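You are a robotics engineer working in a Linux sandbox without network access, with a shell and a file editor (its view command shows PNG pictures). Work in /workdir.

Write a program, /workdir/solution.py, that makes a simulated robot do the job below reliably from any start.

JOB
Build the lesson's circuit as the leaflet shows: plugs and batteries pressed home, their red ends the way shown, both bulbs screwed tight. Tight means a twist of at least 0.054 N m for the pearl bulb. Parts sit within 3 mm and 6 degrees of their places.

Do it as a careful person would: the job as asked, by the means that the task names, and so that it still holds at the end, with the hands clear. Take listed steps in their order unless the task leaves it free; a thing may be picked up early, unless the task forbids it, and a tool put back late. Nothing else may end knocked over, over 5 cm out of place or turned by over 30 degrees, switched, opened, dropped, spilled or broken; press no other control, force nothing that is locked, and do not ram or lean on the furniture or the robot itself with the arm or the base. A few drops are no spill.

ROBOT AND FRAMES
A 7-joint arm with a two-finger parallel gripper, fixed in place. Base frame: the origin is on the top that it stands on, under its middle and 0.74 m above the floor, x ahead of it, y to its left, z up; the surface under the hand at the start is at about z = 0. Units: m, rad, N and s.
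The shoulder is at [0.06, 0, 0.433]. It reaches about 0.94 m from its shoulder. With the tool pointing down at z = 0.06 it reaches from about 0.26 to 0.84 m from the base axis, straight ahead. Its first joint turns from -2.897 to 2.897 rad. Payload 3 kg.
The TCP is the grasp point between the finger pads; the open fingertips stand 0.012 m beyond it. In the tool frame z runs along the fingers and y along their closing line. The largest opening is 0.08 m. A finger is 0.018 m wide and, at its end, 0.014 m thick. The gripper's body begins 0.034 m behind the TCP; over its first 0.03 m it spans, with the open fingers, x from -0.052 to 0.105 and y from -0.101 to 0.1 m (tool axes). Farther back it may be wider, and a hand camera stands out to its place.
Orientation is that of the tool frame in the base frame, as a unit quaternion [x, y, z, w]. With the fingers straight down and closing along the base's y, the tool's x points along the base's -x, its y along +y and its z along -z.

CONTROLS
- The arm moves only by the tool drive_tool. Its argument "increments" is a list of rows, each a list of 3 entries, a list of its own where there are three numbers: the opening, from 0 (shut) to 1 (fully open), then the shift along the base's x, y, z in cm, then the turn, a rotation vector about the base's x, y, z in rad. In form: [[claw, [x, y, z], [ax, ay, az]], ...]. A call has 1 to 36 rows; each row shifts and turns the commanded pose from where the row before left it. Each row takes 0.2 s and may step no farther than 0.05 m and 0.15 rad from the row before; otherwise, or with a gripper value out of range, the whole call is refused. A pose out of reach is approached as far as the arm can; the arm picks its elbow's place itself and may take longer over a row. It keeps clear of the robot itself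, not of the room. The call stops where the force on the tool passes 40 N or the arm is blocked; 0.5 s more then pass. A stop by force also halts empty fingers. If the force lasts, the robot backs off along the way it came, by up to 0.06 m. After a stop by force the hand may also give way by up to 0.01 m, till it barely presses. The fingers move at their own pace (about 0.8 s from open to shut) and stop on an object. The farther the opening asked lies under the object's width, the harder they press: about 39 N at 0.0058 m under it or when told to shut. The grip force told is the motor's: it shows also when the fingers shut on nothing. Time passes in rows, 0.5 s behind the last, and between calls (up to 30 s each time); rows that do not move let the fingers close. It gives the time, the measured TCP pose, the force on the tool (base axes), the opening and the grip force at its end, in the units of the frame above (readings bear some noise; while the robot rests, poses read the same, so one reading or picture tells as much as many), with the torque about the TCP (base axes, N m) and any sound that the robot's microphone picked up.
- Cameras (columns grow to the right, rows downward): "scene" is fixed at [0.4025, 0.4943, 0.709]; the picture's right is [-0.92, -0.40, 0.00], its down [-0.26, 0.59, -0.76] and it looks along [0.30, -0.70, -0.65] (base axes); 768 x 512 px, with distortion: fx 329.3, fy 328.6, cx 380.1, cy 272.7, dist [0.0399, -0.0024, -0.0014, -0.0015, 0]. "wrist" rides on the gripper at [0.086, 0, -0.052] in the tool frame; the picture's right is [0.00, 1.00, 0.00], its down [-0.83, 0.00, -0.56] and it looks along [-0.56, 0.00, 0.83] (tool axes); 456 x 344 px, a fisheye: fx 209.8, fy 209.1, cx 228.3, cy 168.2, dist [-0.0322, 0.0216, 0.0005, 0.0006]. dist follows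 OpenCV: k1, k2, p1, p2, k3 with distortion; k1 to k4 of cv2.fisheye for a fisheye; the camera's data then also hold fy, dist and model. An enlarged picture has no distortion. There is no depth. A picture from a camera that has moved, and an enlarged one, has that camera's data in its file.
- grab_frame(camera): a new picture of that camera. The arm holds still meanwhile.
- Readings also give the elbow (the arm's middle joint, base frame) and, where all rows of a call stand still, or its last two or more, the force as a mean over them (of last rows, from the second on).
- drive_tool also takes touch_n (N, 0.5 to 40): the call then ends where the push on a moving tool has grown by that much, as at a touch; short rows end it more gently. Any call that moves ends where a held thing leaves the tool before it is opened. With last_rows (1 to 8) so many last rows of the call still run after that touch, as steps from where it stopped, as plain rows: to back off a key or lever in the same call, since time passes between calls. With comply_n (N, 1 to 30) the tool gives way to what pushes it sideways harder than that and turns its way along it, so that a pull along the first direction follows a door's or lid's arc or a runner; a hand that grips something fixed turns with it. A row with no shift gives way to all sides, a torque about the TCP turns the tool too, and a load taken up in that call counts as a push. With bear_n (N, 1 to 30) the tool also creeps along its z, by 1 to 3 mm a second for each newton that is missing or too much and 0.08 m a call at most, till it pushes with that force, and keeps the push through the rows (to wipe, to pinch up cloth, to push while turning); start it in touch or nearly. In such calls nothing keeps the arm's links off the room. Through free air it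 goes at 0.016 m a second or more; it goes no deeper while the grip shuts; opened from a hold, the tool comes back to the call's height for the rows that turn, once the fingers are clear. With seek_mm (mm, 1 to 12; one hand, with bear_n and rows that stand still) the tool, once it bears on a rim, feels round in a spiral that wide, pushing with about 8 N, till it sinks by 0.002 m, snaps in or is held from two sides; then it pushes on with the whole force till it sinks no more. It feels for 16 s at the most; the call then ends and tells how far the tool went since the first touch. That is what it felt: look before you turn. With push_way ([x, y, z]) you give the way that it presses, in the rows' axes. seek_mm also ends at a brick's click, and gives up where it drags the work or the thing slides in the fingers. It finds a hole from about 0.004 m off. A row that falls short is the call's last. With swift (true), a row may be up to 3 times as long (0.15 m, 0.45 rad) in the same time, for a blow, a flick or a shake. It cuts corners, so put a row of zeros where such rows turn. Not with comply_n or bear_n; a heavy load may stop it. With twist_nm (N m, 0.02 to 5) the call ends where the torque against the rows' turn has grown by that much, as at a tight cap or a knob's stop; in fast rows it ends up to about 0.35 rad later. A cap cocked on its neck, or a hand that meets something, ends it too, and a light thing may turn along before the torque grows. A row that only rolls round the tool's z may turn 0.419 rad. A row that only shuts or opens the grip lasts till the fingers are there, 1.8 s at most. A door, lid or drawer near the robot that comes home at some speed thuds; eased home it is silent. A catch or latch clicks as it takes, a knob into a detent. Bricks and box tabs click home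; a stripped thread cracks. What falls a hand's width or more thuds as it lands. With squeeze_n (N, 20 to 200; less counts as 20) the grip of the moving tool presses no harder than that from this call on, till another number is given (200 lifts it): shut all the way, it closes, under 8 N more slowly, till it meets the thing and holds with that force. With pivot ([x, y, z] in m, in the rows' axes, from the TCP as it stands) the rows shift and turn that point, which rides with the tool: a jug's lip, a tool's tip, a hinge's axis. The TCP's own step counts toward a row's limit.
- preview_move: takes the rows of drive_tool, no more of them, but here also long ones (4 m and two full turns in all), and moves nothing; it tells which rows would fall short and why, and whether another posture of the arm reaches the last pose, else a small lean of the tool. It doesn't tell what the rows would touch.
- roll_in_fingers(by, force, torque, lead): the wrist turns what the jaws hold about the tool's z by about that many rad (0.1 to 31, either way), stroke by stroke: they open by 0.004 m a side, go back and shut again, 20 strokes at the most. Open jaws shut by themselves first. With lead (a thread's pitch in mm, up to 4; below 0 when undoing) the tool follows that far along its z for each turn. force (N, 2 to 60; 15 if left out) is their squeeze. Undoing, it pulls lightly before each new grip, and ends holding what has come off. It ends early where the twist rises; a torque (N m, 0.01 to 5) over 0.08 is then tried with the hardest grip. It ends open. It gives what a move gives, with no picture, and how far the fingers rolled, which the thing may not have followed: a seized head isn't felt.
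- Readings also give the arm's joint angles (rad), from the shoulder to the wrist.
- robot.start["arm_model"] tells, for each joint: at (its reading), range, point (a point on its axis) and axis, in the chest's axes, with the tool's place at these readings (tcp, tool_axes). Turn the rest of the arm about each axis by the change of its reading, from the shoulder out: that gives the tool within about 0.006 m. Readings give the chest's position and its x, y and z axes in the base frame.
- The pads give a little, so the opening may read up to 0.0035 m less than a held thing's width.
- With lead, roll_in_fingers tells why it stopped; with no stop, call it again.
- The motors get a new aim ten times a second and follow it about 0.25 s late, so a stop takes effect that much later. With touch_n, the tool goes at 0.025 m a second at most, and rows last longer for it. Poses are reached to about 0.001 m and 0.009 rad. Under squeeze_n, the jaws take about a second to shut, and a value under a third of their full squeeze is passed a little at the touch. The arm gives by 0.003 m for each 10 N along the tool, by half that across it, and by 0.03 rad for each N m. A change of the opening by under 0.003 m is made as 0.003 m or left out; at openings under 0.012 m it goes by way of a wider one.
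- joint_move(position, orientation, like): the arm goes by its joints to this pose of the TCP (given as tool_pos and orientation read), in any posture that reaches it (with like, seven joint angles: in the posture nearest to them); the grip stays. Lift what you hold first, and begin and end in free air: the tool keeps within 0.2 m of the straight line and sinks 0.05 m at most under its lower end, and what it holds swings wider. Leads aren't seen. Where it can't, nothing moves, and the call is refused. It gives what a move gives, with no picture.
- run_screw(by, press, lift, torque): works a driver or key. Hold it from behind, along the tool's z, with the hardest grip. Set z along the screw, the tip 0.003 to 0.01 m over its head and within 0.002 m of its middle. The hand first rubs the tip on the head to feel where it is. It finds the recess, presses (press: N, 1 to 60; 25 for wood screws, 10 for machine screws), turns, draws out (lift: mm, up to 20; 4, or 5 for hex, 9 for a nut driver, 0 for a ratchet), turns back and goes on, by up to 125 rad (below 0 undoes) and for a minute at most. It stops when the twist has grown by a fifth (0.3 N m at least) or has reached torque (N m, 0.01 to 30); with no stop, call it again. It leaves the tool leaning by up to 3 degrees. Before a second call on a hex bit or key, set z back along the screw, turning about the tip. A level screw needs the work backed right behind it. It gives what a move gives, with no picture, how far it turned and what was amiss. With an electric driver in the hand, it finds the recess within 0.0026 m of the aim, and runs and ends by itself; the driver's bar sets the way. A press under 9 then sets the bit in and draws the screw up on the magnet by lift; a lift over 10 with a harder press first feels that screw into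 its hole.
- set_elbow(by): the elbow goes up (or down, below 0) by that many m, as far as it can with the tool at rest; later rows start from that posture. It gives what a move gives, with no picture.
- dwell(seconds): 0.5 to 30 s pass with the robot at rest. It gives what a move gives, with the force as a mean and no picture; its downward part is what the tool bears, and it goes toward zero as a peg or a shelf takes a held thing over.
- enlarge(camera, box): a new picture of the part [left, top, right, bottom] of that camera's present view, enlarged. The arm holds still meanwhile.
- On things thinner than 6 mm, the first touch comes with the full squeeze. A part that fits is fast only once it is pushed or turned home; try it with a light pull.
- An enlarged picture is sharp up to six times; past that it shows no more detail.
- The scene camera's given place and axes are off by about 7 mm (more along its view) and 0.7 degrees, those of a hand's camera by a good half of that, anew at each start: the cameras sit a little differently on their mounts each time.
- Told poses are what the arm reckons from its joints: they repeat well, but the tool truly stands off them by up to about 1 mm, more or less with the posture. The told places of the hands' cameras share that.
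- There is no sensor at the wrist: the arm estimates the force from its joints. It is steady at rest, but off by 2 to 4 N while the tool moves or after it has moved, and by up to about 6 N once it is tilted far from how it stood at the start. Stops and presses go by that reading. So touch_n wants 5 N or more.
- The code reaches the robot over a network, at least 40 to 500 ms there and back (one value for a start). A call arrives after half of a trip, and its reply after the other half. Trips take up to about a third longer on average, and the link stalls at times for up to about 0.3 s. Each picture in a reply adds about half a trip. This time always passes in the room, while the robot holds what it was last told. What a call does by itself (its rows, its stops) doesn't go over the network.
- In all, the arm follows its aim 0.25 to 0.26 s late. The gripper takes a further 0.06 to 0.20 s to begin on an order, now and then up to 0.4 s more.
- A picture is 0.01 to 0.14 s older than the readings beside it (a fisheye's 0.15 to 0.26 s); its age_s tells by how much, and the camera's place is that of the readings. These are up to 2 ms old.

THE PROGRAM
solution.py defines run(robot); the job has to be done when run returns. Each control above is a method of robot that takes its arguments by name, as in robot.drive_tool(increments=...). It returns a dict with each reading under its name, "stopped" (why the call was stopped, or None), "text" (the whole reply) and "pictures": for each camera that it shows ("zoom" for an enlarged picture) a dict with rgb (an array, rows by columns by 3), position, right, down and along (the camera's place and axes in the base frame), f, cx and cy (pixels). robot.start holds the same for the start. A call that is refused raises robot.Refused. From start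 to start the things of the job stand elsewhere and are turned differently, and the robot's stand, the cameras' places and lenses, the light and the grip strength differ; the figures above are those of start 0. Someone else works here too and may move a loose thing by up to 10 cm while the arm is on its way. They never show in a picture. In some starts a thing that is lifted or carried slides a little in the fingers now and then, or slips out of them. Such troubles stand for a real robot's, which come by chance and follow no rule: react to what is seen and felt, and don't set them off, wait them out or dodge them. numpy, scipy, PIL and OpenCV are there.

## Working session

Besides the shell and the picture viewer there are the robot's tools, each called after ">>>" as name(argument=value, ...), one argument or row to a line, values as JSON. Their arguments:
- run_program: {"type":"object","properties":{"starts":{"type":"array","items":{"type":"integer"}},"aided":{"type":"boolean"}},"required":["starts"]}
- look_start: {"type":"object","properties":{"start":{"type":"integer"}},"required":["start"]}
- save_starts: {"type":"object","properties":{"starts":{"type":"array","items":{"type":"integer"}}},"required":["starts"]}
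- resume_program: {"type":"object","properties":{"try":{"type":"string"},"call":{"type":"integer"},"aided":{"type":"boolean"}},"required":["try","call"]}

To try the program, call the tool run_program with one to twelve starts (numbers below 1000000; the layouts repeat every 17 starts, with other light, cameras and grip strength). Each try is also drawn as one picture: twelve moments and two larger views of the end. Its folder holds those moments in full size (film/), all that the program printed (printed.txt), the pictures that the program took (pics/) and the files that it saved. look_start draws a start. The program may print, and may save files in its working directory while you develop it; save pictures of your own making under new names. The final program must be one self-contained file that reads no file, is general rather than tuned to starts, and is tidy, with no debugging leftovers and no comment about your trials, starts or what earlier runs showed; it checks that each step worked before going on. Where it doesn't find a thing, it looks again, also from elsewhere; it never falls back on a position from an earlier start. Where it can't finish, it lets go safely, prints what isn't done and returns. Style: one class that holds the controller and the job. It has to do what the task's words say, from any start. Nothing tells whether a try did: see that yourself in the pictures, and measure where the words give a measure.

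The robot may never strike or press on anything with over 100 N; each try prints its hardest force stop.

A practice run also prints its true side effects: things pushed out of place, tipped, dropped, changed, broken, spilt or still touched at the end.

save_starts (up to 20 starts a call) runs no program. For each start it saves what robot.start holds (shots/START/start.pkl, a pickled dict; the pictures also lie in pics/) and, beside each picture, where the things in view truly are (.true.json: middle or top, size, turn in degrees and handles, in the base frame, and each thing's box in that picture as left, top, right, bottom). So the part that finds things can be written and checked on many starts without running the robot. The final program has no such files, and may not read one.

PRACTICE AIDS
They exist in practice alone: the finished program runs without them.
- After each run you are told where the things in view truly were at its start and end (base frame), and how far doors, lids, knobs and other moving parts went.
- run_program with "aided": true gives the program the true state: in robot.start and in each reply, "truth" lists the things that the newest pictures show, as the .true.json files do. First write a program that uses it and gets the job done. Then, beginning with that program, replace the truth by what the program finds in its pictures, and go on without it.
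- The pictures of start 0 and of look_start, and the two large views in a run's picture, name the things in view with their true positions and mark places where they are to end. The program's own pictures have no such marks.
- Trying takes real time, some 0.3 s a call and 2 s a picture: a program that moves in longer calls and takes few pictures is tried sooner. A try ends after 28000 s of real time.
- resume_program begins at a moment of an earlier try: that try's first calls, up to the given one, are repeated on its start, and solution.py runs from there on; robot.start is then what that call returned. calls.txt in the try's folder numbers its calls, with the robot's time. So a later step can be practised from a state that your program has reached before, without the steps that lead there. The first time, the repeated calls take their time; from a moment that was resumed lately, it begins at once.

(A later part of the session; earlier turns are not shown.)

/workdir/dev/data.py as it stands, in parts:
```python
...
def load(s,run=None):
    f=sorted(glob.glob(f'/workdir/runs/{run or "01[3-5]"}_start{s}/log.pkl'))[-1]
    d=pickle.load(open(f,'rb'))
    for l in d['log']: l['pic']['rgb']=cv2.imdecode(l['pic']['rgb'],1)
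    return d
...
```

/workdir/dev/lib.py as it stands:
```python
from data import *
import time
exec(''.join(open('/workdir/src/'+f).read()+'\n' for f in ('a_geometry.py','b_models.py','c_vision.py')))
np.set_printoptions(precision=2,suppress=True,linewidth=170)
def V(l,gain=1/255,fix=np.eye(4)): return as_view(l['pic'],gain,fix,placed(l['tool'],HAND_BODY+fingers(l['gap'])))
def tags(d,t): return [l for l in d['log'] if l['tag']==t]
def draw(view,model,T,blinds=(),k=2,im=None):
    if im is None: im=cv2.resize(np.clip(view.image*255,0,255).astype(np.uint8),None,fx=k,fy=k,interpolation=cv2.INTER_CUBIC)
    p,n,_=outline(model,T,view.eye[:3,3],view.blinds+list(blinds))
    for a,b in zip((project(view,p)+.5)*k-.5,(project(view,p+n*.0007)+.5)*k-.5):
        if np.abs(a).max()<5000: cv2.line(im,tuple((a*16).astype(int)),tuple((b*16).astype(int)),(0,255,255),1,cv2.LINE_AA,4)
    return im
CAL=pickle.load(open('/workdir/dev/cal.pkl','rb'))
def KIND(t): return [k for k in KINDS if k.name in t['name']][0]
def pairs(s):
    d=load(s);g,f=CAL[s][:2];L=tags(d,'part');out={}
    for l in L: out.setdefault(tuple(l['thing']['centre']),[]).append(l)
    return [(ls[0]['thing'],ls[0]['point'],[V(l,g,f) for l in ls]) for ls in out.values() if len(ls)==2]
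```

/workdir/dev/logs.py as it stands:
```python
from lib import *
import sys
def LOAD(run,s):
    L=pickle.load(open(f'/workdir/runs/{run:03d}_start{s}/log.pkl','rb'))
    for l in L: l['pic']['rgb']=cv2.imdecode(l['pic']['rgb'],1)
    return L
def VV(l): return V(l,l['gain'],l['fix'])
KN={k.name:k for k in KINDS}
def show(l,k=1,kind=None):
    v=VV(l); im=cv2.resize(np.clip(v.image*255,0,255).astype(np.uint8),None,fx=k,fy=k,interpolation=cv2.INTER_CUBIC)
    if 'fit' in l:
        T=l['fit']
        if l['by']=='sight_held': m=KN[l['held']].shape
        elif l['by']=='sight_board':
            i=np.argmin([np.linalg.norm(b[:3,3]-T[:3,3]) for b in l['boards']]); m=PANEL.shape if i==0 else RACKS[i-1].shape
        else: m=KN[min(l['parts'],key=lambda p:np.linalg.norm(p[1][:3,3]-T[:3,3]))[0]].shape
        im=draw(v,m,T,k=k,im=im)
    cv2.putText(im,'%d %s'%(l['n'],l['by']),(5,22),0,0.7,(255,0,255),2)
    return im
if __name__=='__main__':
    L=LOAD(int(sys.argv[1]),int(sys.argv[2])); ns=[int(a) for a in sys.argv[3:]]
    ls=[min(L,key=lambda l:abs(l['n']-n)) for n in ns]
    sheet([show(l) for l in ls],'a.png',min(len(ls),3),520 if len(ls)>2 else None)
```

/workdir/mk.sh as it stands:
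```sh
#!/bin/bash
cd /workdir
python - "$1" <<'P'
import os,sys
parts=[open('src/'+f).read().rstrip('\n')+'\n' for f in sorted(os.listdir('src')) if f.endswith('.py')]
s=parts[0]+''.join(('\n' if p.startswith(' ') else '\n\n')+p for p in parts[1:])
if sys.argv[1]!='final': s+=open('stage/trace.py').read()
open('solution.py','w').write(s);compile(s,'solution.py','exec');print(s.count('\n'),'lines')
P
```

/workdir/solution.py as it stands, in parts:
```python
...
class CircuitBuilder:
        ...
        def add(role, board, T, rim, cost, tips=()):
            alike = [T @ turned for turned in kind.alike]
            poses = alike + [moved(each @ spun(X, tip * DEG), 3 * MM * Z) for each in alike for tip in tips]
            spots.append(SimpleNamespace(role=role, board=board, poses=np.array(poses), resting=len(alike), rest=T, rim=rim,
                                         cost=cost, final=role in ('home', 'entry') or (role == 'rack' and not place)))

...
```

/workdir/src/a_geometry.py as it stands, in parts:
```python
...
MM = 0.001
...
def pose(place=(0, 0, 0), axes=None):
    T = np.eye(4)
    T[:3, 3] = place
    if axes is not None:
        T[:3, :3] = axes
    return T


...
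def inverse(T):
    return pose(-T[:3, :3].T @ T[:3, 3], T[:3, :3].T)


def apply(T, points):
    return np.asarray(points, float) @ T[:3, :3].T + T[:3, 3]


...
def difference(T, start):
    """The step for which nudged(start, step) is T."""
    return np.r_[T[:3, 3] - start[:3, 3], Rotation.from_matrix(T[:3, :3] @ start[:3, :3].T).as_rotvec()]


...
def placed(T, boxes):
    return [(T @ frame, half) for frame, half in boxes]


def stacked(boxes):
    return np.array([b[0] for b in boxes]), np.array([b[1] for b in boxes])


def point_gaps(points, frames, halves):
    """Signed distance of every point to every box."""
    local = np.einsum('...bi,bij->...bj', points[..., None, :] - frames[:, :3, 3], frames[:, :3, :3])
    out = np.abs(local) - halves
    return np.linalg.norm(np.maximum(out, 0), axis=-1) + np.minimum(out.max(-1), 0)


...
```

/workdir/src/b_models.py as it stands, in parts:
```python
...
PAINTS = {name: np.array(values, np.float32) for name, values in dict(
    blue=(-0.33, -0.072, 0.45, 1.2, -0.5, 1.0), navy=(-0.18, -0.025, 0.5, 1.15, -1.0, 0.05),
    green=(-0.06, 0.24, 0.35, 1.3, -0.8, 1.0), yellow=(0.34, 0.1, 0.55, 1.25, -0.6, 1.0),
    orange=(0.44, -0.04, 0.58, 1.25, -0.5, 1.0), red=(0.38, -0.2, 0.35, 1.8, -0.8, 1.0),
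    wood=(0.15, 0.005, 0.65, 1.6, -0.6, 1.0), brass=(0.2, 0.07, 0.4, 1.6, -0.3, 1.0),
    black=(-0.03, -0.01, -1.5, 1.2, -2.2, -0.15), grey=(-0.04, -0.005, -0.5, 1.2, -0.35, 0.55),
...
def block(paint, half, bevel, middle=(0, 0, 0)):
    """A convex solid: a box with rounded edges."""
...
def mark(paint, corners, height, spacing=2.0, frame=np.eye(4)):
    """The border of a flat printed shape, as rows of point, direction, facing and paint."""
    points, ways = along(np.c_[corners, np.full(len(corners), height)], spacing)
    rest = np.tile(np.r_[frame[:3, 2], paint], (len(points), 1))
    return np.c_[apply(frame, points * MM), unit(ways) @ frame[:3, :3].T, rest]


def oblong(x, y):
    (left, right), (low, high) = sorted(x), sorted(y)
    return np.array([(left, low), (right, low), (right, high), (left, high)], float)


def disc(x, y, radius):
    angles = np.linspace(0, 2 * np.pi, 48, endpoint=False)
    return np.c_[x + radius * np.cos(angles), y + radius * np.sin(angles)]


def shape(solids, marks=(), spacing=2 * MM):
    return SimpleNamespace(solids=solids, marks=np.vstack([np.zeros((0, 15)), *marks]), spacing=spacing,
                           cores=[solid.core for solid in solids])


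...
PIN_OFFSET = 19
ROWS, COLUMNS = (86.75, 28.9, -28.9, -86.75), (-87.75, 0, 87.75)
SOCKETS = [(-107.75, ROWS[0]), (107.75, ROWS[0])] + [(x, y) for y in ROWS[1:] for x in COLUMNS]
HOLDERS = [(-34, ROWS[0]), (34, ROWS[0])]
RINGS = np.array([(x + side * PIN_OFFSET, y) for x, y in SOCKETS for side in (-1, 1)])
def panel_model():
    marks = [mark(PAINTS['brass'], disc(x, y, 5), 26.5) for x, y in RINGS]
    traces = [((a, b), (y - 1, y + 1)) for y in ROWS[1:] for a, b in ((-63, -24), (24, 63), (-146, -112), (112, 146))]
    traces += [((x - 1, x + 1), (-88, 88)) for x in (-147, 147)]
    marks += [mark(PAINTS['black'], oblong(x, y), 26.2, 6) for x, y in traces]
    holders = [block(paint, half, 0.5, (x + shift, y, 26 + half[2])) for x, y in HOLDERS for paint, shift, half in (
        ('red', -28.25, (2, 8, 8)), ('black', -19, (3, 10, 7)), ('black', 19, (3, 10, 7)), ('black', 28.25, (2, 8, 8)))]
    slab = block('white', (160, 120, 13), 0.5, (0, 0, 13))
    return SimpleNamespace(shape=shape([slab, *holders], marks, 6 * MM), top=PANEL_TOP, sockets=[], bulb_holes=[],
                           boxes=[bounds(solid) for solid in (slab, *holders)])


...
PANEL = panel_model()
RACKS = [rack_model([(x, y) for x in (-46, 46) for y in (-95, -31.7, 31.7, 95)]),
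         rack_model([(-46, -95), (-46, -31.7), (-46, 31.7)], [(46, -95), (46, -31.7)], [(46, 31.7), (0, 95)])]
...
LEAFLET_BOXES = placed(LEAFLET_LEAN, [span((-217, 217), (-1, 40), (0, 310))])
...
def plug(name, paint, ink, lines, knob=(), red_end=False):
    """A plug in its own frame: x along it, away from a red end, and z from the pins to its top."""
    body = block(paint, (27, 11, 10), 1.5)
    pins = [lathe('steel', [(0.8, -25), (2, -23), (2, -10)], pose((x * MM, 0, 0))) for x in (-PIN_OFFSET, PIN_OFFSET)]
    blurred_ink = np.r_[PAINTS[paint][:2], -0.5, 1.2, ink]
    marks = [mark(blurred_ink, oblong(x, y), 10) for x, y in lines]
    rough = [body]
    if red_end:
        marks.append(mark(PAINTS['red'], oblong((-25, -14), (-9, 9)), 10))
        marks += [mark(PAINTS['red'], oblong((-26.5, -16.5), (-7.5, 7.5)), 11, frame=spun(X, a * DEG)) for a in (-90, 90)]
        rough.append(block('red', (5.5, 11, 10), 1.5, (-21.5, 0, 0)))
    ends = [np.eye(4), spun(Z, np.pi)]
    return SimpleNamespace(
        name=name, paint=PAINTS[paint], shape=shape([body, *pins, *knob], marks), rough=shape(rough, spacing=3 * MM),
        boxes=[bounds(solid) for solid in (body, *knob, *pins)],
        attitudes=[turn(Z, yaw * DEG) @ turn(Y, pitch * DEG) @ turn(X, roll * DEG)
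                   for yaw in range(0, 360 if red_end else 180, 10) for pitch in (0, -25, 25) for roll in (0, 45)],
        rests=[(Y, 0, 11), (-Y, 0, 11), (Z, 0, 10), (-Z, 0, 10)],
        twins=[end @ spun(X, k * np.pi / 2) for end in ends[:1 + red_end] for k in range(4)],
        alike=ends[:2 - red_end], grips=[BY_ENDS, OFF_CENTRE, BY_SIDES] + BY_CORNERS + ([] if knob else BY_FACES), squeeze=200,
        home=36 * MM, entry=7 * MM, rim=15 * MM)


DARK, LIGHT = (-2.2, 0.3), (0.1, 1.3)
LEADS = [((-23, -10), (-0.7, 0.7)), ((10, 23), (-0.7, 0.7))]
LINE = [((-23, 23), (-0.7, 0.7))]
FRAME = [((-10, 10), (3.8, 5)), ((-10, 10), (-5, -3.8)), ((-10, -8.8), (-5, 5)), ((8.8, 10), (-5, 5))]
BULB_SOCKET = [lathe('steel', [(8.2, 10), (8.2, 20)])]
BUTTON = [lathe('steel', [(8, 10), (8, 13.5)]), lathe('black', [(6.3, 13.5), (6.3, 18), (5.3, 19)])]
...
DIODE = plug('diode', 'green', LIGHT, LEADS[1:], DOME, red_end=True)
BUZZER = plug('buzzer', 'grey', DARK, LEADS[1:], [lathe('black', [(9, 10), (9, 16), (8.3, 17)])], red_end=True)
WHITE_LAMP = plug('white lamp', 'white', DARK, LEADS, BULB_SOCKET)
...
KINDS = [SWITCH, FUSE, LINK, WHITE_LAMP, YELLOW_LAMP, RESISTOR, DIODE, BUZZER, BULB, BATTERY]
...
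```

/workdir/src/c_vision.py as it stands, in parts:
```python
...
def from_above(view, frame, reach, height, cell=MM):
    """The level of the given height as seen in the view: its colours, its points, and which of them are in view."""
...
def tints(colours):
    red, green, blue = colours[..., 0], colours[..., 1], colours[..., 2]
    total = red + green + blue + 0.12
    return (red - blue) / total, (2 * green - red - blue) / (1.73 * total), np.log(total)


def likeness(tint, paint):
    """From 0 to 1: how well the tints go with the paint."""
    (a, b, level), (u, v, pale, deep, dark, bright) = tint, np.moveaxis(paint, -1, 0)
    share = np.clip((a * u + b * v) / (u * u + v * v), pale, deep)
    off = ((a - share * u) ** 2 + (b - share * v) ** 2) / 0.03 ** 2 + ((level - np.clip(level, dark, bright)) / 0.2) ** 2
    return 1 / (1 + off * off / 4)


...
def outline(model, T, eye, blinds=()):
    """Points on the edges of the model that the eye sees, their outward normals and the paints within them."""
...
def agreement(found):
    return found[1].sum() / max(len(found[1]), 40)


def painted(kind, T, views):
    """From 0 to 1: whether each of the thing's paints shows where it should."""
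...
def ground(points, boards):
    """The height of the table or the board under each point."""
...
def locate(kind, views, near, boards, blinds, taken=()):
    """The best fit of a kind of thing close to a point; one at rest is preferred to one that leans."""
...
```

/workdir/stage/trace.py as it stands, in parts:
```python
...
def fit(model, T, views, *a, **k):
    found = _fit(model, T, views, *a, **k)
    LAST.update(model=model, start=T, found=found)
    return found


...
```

```bash
cd /workdir && python - <<'E'
import re
p='src/b_models.py';s=open(p).read()
s=s.replace("ROWS, COLUMNS = (86.75, 28.9, -28.9, -86.75), (-87.75, 0, 87.75)","ROWS, COLUMNS = (87, 29, -29, -87), (-88, 0, 88)")
s=s.replace("SOCKETS = [(-107.75, ROWS[0]), (107.75, ROWS[0])]","SOCKETS = [(-108, ROWS[0]), (108, ROWS[0])]")
s=s.replace("body = block(paint, (27, 11, 10), 1.5)","body = block(paint, (27, 11, 10), 2)")
s=s.replace("marks = [mark(blurred_ink, oblong(x, y), 10) for x, y in lines]","marks = [mark(blurred_ink, oblong(x, y), 10.4) for x, y in lines]")
s=s.replace("oblong((-25, -14), (-9, 9)), 10))","oblong((-25, -14), (-9, 9)), 10.4))")
s=s.replace("oblong((-26.5, -16.5), (-7.5, 7.5)), 11,","oblong((-27, -16.5), (-7.5, 7.5)), 11,")
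s=s.replace("(5.5, 11, 10), 1.5,","(5.5, 11, 10), 2,")
s=s.replace("(-0.7, 0.7)","(-0.8, 0.8)")
s=s.replace("[(8.2, 10), (8.2, 20)]","[(7.5, 10), (7.5, 20)]")
s=s.replace("[(9, 10), (9, 16), (8.3, 17)]","[(8.5, 10), (8.5, 16.3), (7.8, 17.2)]")
open(p,'w').write(s)
E
cd dev && cat > t23.py <<'E'
from logs import *
def centre(kind,T):
    p=np.vstack([s.points for s in kind.shape.solids]); return apply(T,(p.min(0)+p.max(0))/2)
def pm(h=26.5,r=5,slab=(160,120,13),use=(1,1,1)):
    marks = [mark(PAINTS['brass'], disc(x, y, r), h) for x, y in RINGS]
    traces = [((a, b), (y - 1, y + 1)) for y in ROWS[1:] for a, b in ((-63, -24), (24, 63), (-146, -112), (112, 146))]
    traces += [((x - 1, x + 1), (-88, 88)) for x in (-147, 147)]
    if use[0]: marks += [mark(PAINTS['black'], oblong(x, y), 26.2, 6) for x, y in traces]
    sol=[block('white', slab, 0.5, (0, 0, 13))]*use[1]+PANEL.shape.solids[1:]*use[2]
    return shape(sol or [block('white',(1,1,1),.5)],marks,6*MM)
LL={s:LOAD(16,s) for s in (0,1)}
for name,M in (('all',pm()),('rings',pm(use=(0,0,0))),('rings+traces',pm(use=(1,0,0))),('rings+slab',pm(use=(0,1,0))),('rings 27',pm(h=27,use=(0,0,0))),('rings 26',pm(h=26,use=(0,0,0)))):
  for s,L in LL.items():
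    views=[V(l,L[3]['gain'],L[-1]['fix']) for l in L[2:8]]; told=views[0].eye; blinds=placed(L[7]['leaflet'],LEAFLET_BOXES)+placed(L[9]['boards'][0],PANEL.boxes[1:])*(name!='all')
    f=fit(M,L[9]['boards'][0],views,(2,1,.7,.5,.5),(1,1,.2*MM,.0003,.0003,1),blinds=blinds,calibrate=True)
    fix=L[-1]['fix']@inverse(told)@views[0].eye;B=[];H=[]
    for l in L:
        v=V(l,l['gain'],fix) if l['by'] in('sight_board','sight_held') else None;R=l['tool'][:3,:3]
        if l['by']=='sight_board' and np.linalg.norm(l['fit'][:3,3]-f[0][:3,3])<.02:
            bl=[b for n,T in l['parts'] for b in placed(T,KN[n].boxes)]+placed(l['tool']@l['in_hand'],KN[l['held']].boxes)+blinds
            T,_=fit(M,l['fit'],[v],(1,.7,.5,.4),(3*MM,3*MM,3*MM,.001,.001,.015),blinds=bl);B.append((T[:3,3]-f[0][:3,3])*1000@R)
        if l['by']=='sight_held' and l['held'] not in('bulb','battery'):
            T,_=fit(KN[l['held']].shape,l['fit'],[v],(1,.8,.5,.4),(4*MM,.7*MM,4*MM,.02,.3,.02),R)
            c=centre(KN[l['held']],T);t=min(l['truth'],key=lambda t:np.linalg.norm(t['centre']-c));H.append((c-t['centre'])*1000@R)
    print(name.ljust(13),s,'ag %.2f'%agreement(f),'fix',difference(fix,np.eye(4))*1000,'board',np.mean(B,0),np.std(B,0),'held',np.mean(H,0),np.std(H,0))
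E
OMP_NUM_THREADS=1 python t23.py
```

```text
all           0 ag 0.76 fix [ 0.04 -1.2  -2.73  0.13  1.14  2.08] board [-0.05 -0.18  0.29] [0.25 0.23 0.26] held [-0.43 -0.27  0.93] [0.77 0.66 0.38]
all           1 ag 0.69 fix [-1.28  0.02 -8.19  4.16  3.09 -0.76] board [ 0.04 -0.03  0.39] [0.39 0.27 0.16] held [-0.57  0.16  1.11] [0.5  0.66 0.38]
rings         0 ag 0.85 fix [ 0.14 -1.03 -3.08  0.16  0.61  2.27] board [-0.12 -0.08  0.27] [0.16 0.18 0.17] held [-0.37 -0.24  0.55] [0.77 0.66 0.38]
rings         1 ag 0.78 fix [-1.13  0.33 -8.66  4.4   2.32  0.36] board [-0.07  0.12  0.29] [0.39 0.25 0.12] held [-0.55  0.18  0.58] [0.5  0.66 0.38]
rings+traces  0 ag 0.68 fix [ 0.06 -1.32 -2.82 -0.52  1.44  0.27] board [ 0.15 -0.26  0.17] [0.4  0.35 0.31] held [-0.33 -0.16  0.87] [0.79 0.66 0.38]
rings+traces  1 ag 0.59 fix [-1.25  0.   -8.5   3.45  3.14 -0.97] board [ 0.2  -0.09  0.04] [0.49 0.45 0.39] held [-0.44  0.2   0.81] [0.5  0.66 0.38]
rings+slab    0 ag 0.90 fix [ 0.09 -1.12 -2.82  0.34  0.81  2.7 ] board [-0.1  -0.12  0.25] [0.21 0.24 0.24] held [-0.43 -0.27  0.83] [0.77 0.66 0.37]
rings+slab    1 ag 0.84 fix [-1.3   0.08 -8.23  4.39  2.94 -0.26] board [ 0.06 -0.04  0.42] [0.4  0.33 0.22] held [-0.58  0.11  1.07] [0.5  0.66 0.38]
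rings 27      0 ag 0.85 fix [ 0.06 -0.74 -3.47  0.27  0.7   2.2 ] board [-0.16 -0.12  0.23] [0.15 0.16 0.19] held [-0.4  -0.3   0.08] [0.77 0.66 0.38]
rings 27      1 ag 0.78 fix [-1.13  0.65 -9.03  4.55  2.42  0.27] board [-0.08  0.12  0.31] [0.37 0.24 0.12] held [-0.6   0.19  0.11] [0.49 0.66 0.37]
rings 26      0 ag 0.85 fix [ 0.23 -1.32 -2.7   0.05  0.45  2.4 ] board [-0.09 -0.03  0.3 ] [0.28 0.2  0.23] held [-0.36 -0.17  1.01] [0.79 0.66 0.38]
rings 26      1 ag 0.78 fix [-1.12 -0.01 -8.3   4.15  2.17  0.57] board [-0.01  0.09  0.28] [0.43 0.29 0.13] held [-0.48  0.17  1.04] [0.5  0.66 0.38]
```

```bash
cd /workdir && python - <<'E'
p='src/b_models.py';s=open(p).read()
a=s.index("    traces = [((a, b)");b=s.index("    holders = [block")
s=s[:a]+s[b:]
open(p,'w').write(s)
E
cd dev && cat > t24.py <<'E'
from logs import *
import re
from multiprocessing import Pool
def centre(kind,T):
    p=np.vstack([s.points for s in kind.shape.solids]); return apply(T,(p.min(0)+p.max(0))/2)
def inspections(run,s,only_found=False):
    L=LOAD(run,s);out=[]
    for line in open(f'/workdir/runs/{run:03d}_start{s}/printed.txt'):
        m=re.match(r'\[(\d+) \d+s\] inspect \[\s*(\S+)\s+(\S+)\s*\] (.*)',line)
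        if m and not(only_found and m[4]=='[]'):
            k=[i for i,l in enumerate(L) if l['n']==int(m[1])][0];l=L[k]
            boards=[SimpleNamespace(kind=kk,pose=T) for kk,T in zip([PANEL]+RACKS,l['boards'])]
            p=apply(boards[0].pose,(float(m[2])*MM,float(m[3])*MM,0));p[2]=ground(p,boards)+.012
            out.append((s,L[k-1],l,boards,p))
    return out
def job(k):
    s,a,l,boards,near=I[k];views=[VV(a),VV(l)]
    boxes=[b for B in boards for b in placed(B.pose,B.kind.boxes)]+[b for n,T in l['parts'] for b in placed(T,KN[n].boxes)]+placed(l['leaflet'],LEAFLET_BOXES)
    blinds=[(T,np.maximum(h-1.5*MM,MM)) for T,h in boxes];taken=[T[:3,3] for n,T in l['parts']]
    around=[tints(from_above(view,pose(near),(0.035,0.035),near[2])[0]) for view in views];out=[]
    for kind in KINDS:
        if min((likeness(t,kind.paint)>0.5).sum() for t in around)>100:
            f=locate(kind,views,near,boards,blinds,taken);c=centre(kind,f[0])
            d=min([np.linalg.norm(t['centre']-c) for t in l['truth'] if kind.name in t['name']]+[9])
            each=[fit(kind.shape,f[0],[v],(.8,),np.full(6,1e-5),blinds=blinds)[1] for v in views]
            full=[len(outline(kind.shape,f[0],v.eye[:3,3])[0]) for v in views]
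            pen=point_gaps(apply(f[0],kind.shape.solids[0].points),*stacked(placed(l['leaflet'],LEAFLET_BOXES))).min()
            out.append(dict(s=s,n=l['n'],kind=kind.name,T=f[0],sup=f[1],true=d<.004,painted=[painted(kind,f[0],[v]) for v in views],each=each,full=full,pen=pen,dup=any(np.linalg.norm(f[0][:3,3]-o)<.012 for o in taken)))
    return out
if __name__=='__main__':
    I=inspections(16,0,True)+inspections(16,1,True);print(len(I))
    R=[r for o in Pool(2).map(job,range(len(I)),1) for r in o];pickle.dump(R,open('ident.pkl','wb'))
E
time OMP_NUM_THREADS=1 python t24.py && python - <<'E'
import pickle,numpy as np
R=pickle.load(open('/workdir/dev/ident.pkl','rb'))
rows=[]
for r in R:
    sc=(r['sup']-.4).sum()/np.sqrt(len(r['sup'])+1)*max(r['painted'])
    if sc>1.2 and not r['dup']: rows.append((r['kind'],r['true'],round(sc,1),'n',len(r['sup']),'full',sum(r['full']),'mean %.2f'%r['sup'].mean(),'each',[round(e.mean(),2) for e in r['each']],'paint',np.round(r['painted'],1).tolist(),'pen %.0f'%(r['pen']*1000),r['s'],r['n']))
for r in sorted(rows,key=lambda r:(r[0],r[1],-r[2])):
    if r[1] and r[0] not in('bulb','white lamp'): continue
    if r[1] or r[2]>2.0 or r[0] not in('bulb','white lamp'): print(*r)
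E
```

```text
125
bulb False 2.9 n 53 full 180 mean 0.81 each [np.float64(0.77), np.float64(0.74)] paint [1.0, 1.0] pen -17 0 757
bulb False 2.8 n 63 full 170 mean 0.75 each [np.float64(0.75), np.float64(0.72)] paint [1.0, 1.0] pen -15 0 875
bulb False 2.8 n 57 full 179 mean 0.78 each [np.float64(0.72), np.float64(0.76)] paint [1.0, 1.0] pen -15 0 2194
bulb False 2.7 n 48 full 177 mean 0.80 each [np.float64(0.78), np.float64(0.82)] paint [1.0, 1.0] pen -16 0 182
bulb False 2.7 n 55 full 178 mean 0.77 each [np.float64(0.76), np.float64(0.64)] paint [1.0, 1.0] pen -15 0 905
bulb False 2.7 n 59 full 185 mean 0.75 each [np.float64(0.81), np.float64(0.65)] paint [1.0, 1.0] pen -16 0 1301
bulb False 2.7 n 67 full 173 mean 0.73 each [np.float64(0.72), np.float64(0.69)] paint [1.0, 1.0] pen -14 0 1520
bulb False 2.5 n 55 full 177 mean 0.74 each [np.float64(0.64), np.float64(0.84)] paint [1.0, 1.0] pen -15 0 772
bulb False 2.5 n 70 full 180 mean 0.71 each [np.float64(0.63), np.float64(0.6)] paint [1.0, 1.0] pen -14 0 860
bulb False 2.5 n 66 full 181 mean 0.70 each [np.float64(0.65), np.float64(0.67)] paint [1.0, 1.0] pen -14 0 2346
bulb False 2.5 n 63 full 170 mean 0.72 each [np.float64(0.71), np.float64(0.7)] paint [1.0, 1.0] pen -15 0 2532
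bulb False 2.3 n 68 full 179 mean 0.68 each [np.float64(0.66), np.float64(0.59)] paint [1.0, 1.0] pen -14 0 385
bulb False 2.3 n 71 full 180 mean 0.67 each [np.float64(0.62), np.float64(0.65)] paint [1.0, 1.0] pen -14 0 1380
bulb False 2.2 n 34 full 178 mean 0.78 each [np.float64(0.73), np.float64(0.78)] paint [1.0, 1.0] pen -16 1 417
bulb False 2.1 n 61 full 178 mean 0.67 each [np.float64(0.62), np.float64(0.7)] paint [1.0, 1.0] pen -14 0 102
bulb False 2.1 n 89 full 168 mean 0.62 each [np.float64(0.54), np.float64(0.66)] paint [1.0, 1.0] pen -11 0 1079
bulb True 6.3 n 178 full 178 mean 0.87 each [np.float64(0.82), np.float64(0.77)] paint [1.0, 1.0] pen 326 0 204
bulb True 5.5 n 179 full 179 mean 0.81 each [np.float64(0.87), np.float64(0.73)] paint [1.0, 1.0] pen 267 0 117
bulb True 4.8 n 178 full 178 mean 0.76 each [np.float64(0.7), np.float64(0.73)] paint [1.0, 1.0] pen 252 1 900
bulb True 4.6 n 179 full 179 mean 0.75 each [np.float64(0.73), np.float64(0.65)] paint [1.0, 1.0] pen 265 1 1459
bulb True 4.4 n 185 full 185 mean 0.72 each [np.float64(0.56), np.float64(0.8)] paint [1.0, 1.0] pen 193 1 171
bulb True 3.3 n 185 full 185 mean 0.64 each [np.float64(0.56), np.float64(0.66)] paint [1.0, 1.0] pen 230 1 927
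bulb True 2.9 n 173 full 173 mean 0.62 each [np.float64(0.63), np.float64(0.59)] paint [1.0, 1.0] pen 230 1 867
bulb True 2.8 n 177 full 177 mean 0.61 each [np.float64(0.57), np.float64(0.57)] paint [1.0, 1.0] pen 231 1 1486
buzzer False 1.6 n 45 full 207 mean 0.80 each [np.float64(0.58), np.float64(0.85)] paint [0.0, 0.6000000238418579] pen -17 0 182
buzzer False 1.6 n 68 full 200 mean 0.65 each [np.float64(0.64), np.float64(0.63)] paint [0.10000000149011612, 0.800000011920929] pen -20 0 1520
buzzer False 1.6 n 40 full 199 mean 0.78 each [np.float64(0.52), np.float64(0.84)] paint [0.0, 0.699999988079071] pen -19 0 2194
buzzer False 1.4 n 149 full 296 mean 0.58 each [np.float64(0.56), np.float64(0.56)] paint [0.10000000149011612, 0.6000000238418579] pen -20 0 860
buzzer False 1.4 n 55 full 199 mean 0.86 each [np.float64(0.84), np.float64(0.85)] paint [0.0, 0.4000000059604645] pen -20 1 417
buzzer False 1.3 n 37 full 198 mean 0.81 each [np.float64(0.52), np.float64(0.87)] paint [0.0, 0.5] pen -19 1 369
link False 2.3 n 30 full 246 mean 0.83 each [np.float64(0.88), np.float64(0.44)] paint [1.0, 1.0] pen -20 0 385
link False 2.1 n 209 full 209 mean 0.55 each [np.float64(0.53), np.float64(0.54)] paint [1.0, 1.0] pen -2 1 435
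link False 1.9 n 45 full 213 mean 0.69 each [np.float64(0.47), np.float64(0.91)] paint [0.2, 1.0] pen -19 0 1301
link False 1.2 n 170 full 220 mean 0.49 each [np.float64(0.48), np.float64(0.49)] paint [1.0, 1.0] pen 14 0 811
white lamp False 4.0 n 70 full 264 mean 0.88 each [np.float64(0.86), np.float64(0.88)] paint [1.0, 1.0] pen -17 0 884
white lamp False 3.9 n 53 full 227 mean 0.94 each [np.float64(0.98), np.float64(0.9)] paint [1.0, 1.0] pen -17 0 156
white lamp False 3.8 n 50 full 263 mean 0.94 each [np.float64(0.91), np.float64(0.94)] paint [1.0, 1.0] pen -17 1 137
white lamp False 3.7 n 80 full 199 mean 0.81 each [np.float64(0.74), np.float64(0.72)] paint [1.0, 1.0] pen -16 0 772
white lamp False 3.6 n 67 full 265 mean 0.84 each [np.float64(0.76), np.float64(0.79)] paint [1.0, 1.0] pen -20 1 411
white lamp False 3.6 n 66 full 263 mean 0.85 each [np.float64(0.86), np.float64(0.83)] paint [1.0, 1.0] pen -19 1 435
white lamp False 3.4 n 63 full 265 mean 0.83 each [np.float64(0.87), np.float64(0.78)] paint [1.0, 1.0] pen -20 1 429
white lamp False 3.2 n 72 full 247 mean 0.78 each [np.float64(0.79), np.float64(0.74)] paint [1.0, 1.0] pen -15 0 860
white lamp False 3.0 n 66 full 194 mean 0.77 each [np.float64(0.79), np.float64(0.73)] paint [1.0, 1.0] pen -20 0 2470
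white lamp False 3.0 n 78 full 263 mean 0.74 each [np.float64(0.68), np.float64(0.71)] paint [1.0, 1.0] pen -17 1 417
white lamp False 2.9 n 88 full 233 mean 0.71 each [np.float64(0.7), np.float64(0.67)] paint [1.0, 1.0] pen -17 0 195
white lamp False 2.9 n 101 full 200 mean 0.69 each [np.float64(0.52), np.float64(0.69)] paint [1.0, 1.0] pen -14 0 1380
white lamp False 2.8 n 149 full 273 mean 0.63 each [np.float64(0.63), np.float64(0.6)] paint [1.0, 1.0] pen -20 0 1301
white lamp False 2.8 n 82 full 264 mean 0.71 each [np.float64(0.44), np.float64(0.42)] paint [1.0, 1.0] pen -17 1 224
white lamp False 2.7 n 99 full 197 mean 0.68 each [np.float64(0.63), np.float64(0.58)] paint [1.0, 1.0] pen -14 0 385
white lamp False 2.7 n 61 full 266 mean 0.75 each [np.float64(0.52), np.float64(0.81)] paint [1.0, 1.0] pen -16 0 2194
white lamp False 2.7 n 58 full 257 mean 0.76 each [np.float64(0.68), np.float64(0.77)] paint [1.0, 1.0] pen -20 0 2295
white lamp False 2.7 n 74 full 203 mean 0.72 each [np.float64(0.74), np.float64(0.67)] paint [1.0, 1.0] pen -17 1 143
white lamp False 2.7 n 56 full 235 mean 0.76 each [np.float64(0.73), np.float64(0.82)] paint [1.0, 1.0] pen -17 1 218
white lamp False 2.7 n 72 full 224 mean 0.71 each [np.float64(0.84), np.float64(0.59)] paint [1.0, 1.0] pen -20 1 363
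white lamp False 2.7 n 38 full 199 mean 0.84 each [np.float64(0.9), np.float64(0.46)] paint [1.0, 1.0] pen -20 1 375
white lamp False 2.6 n 62 full 265 mean 0.73 each [np.float64(0.82), np.float64(0.44)] paint [1.0, 1.0] pen -16 0 757
white lamp False 2.6 n 39 full 199 mean 0.82 each [np.float64(0.59), np.float64(0.84)] paint [1.0, 1.0] pen -19 1 131
white lamp False 2.4 n 59 full 265 mean 0.72 each [np.float64(0.41), np.float64(0.83)] paint [1.0, 1.0] pen -17 0 150
white lamp False 2.4 n 58 full 265 mean 0.72 each [np.float64(0.3), np.float64(0.81)] paint [1.0, 1.0] pen -17 0 182
white lamp False 2.4 n 37 full 200 mean 0.80 each [np.float64(0.47), np.float64(0.85)] paint [1.0, 1.0] pen -19 1 369
white lamp False 2.4 n 43 full 266 mean 0.76 each [np.float64(0.83), np.float64(0.38)] paint [1.0, 1.0] pen -20 1 388
white lamp False 2.3 n 159 full 284 mean 0.59 each [np.float64(0.62), np.float64(0.53)] paint [1.0, 1.0] pen -19 0 144
white lamp False 2.3 n 77 full 264 mean 0.67 each [np.float64(0.66), np.float64(0.58)] paint [1.0, 1.0] pen -20 0 2532
white lamp False 2.3 n 84 full 264 mean 0.65 each [np.float64(0.57), np.float64(0.73)] paint [1.0, 1.0] pen -18 1 105
white lamp False 2.3 n 49 full 264 mean 0.74 each [np.float64(0.57), np.float64(0.79)] paint [1.0, 1.0] pen -19 1 382
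white lamp False 2.3 n 33 full 263 mean 0.81 each [np.float64(0.63), np.float64(0.84)] paint [1.0, 1.0] pen -20 1 450
white lamp False 2.2 n 64 full 213 mean 0.68 each [np.float64(0.5), np.float64(0.76)] paint [1.0, 1.0] pen -15 0 219
white lamp False 2.2 n 85 full 194 mean 0.64 each [np.float64(0.77), np.float64(0.48)] paint [1.0, 1.0] pen -19 0 875
white lamp False 2.2 n 45 full 261 mean 0.73 each [np.float64(0.41), np.float64(0.82)] paint [1.0, 1.0] pen -19 1 185
white lamp False 2.2 n 44 full 261 mean 0.74 each [np.float64(0.43), np.float64(0.82)] paint [1.0, 1.0] pen -19 1 356
white lamp False 2.1 n 115 full 266 mean 0.60 each [np.float64(0.49), np.float64(0.54)] paint [1.0, 1.0] pen -15 0 378
white lamp False 2.1 n 120 full 202 mean 0.59 each [np.float64(0.57), np.float64(0.55)] paint [1.0, 1.0] pen -19 1 156
white lamp False 2.1 n 54 full 263 mean 0.68 each [np.float64(0.5), np.float64(0.74)] paint [1.0, 1.0] pen -18 1 405
white lamp False 2.1 n 52 full 264 mean 0.69 each [np.float64(0.82), np.float64(0.34)] paint [1.0, 1.0] pen -19 1 423
white lamp True 7.9 n 265 full 265 mean 0.88 each [np.float64(0.86), np.float64(0.89)] paint [1.0, 1.0] pen 114 0 395
white lamp True 7.8 n 263 full 263 mean 0.88 each [np.float64(0.85), np.float64(0.9)] paint [1.0, 1.0] pen 114 0 84
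white lamp True 7.8 n 262 full 262 mean 0.88 each [np.float64(0.85), np.float64(0.86)] paint [1.0, 1.0] pen 114 0 188
white lamp True 7.7 n 268 full 268 mean 0.87 each [np.float64(0.85), np.float64(0.87)] paint [1.0, 1.0] pen 114 0 169
white lamp True 7.6 n 261 full 263 mean 0.87 each [np.float64(0.86), np.float64(0.86)] paint [1.0, 1.0] pen 116 1 178
white lamp True 7.4 n 264 full 264 mean 0.86 each [np.float64(0.8), np.float64(0.84)] paint [1.0, 1.0] pen 116 1 395
white lamp True 7.3 n 263 full 263 mean 0.85 each [np.float64(0.82), np.float64(0.84)] paint [1.0, 1.0] pen 116 1 347
white lamp True 7.1 n 263 full 263 mean 0.84 each [np.float64(0.78), np.float64(0.82)] paint [1.0, 1.0] pen 116 1 75
white lamp True 7.0 n 263 full 263 mean 0.83 each [np.float64(0.81), np.float64(0.79)] paint [1.0, 1.0] pen 116 1 149
white lamp True 6.8 n 259 full 261 mean 0.83 each [np.float64(0.77), np.float64(0.85)] paint [1.0, 1.0] pen 115 1 443
white lamp True 6.7 n 260 full 260 mean 0.81 each [np.float64(0.77), np.float64(0.81)] paint [1.0, 1.0] pen 116 1 580
real	5m12.384s
user	9m56.161s
sys	0m0.872s
```

```bash
cd /workdir/dev && OMP_NUM_THREADS=1 python plansim.py 0 && cat > names.py <<'E'
import ast,builtins,sys
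src=open('/workdir/solution.py').read().split('# ======== practice')[0];t=ast.parse(src)
store=set(dir(builtins));load=set();attrs=set();defs=set()
for n in ast.walk(t):
    if isinstance(n,ast.Name): (store if isinstance(n.ctx,ast.Store) else load).add(n.id)
    elif isinstance(n,(ast.FunctionDef,ast.ClassDef)): store.add(n.name);defs.add(n.name)
    elif isinstance(n,ast.arg): store.add(n.arg)
    elif isinstance(n,ast.alias): store.add(n.asname or n.name);defs.add(n.asname or n.name)
    elif isinstance(n,ast.ExceptHandler): store.add(n.name)
    elif isinstance(n,ast.Attribute) and isinstance(n.ctx,ast.Load): attrs.add(n.attr)
print('undefined',load-store);print('unused',(store-set(dir(builtins)))-load-attrs)
selfs={n.attr for n in ast.walk(t) if isinstance(n,ast.Attribute) and isinstance(n.value,ast.Name) and n.value.id=='self'}
sets={n.attr for n in ast.walk(t) if isinstance(n,ast.Attribute) and isinstance(n.ctx,ast.Store)}
print('self missing',selfs-sets-defs,'set unused',sets-attrs);print('long',[i+1 for i,l in enumerate(src.split('\n')) if len(l)>130])
E
python names.py
```

```text
0 t48 . | . | . | . | . | . | . | . | . | . | link 11.9 w20^0 pav0 w54v44 en^44 | bulb 6.4 w17^38 env39 | bulb 12.8 w28^0 pa^0 w17^39 env39 | . | .
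undefined set()
unused {None, '__init__', 'least_squares', '_', 'run'}
self missing set() set unused set()
long [1200, 1396]
```

```bash
cd /workdir && sed -i '/^from scipy.optimize import least_squares$/d' src/a_geometry.py && ./mk.sh
```

```text
1885 lines
```

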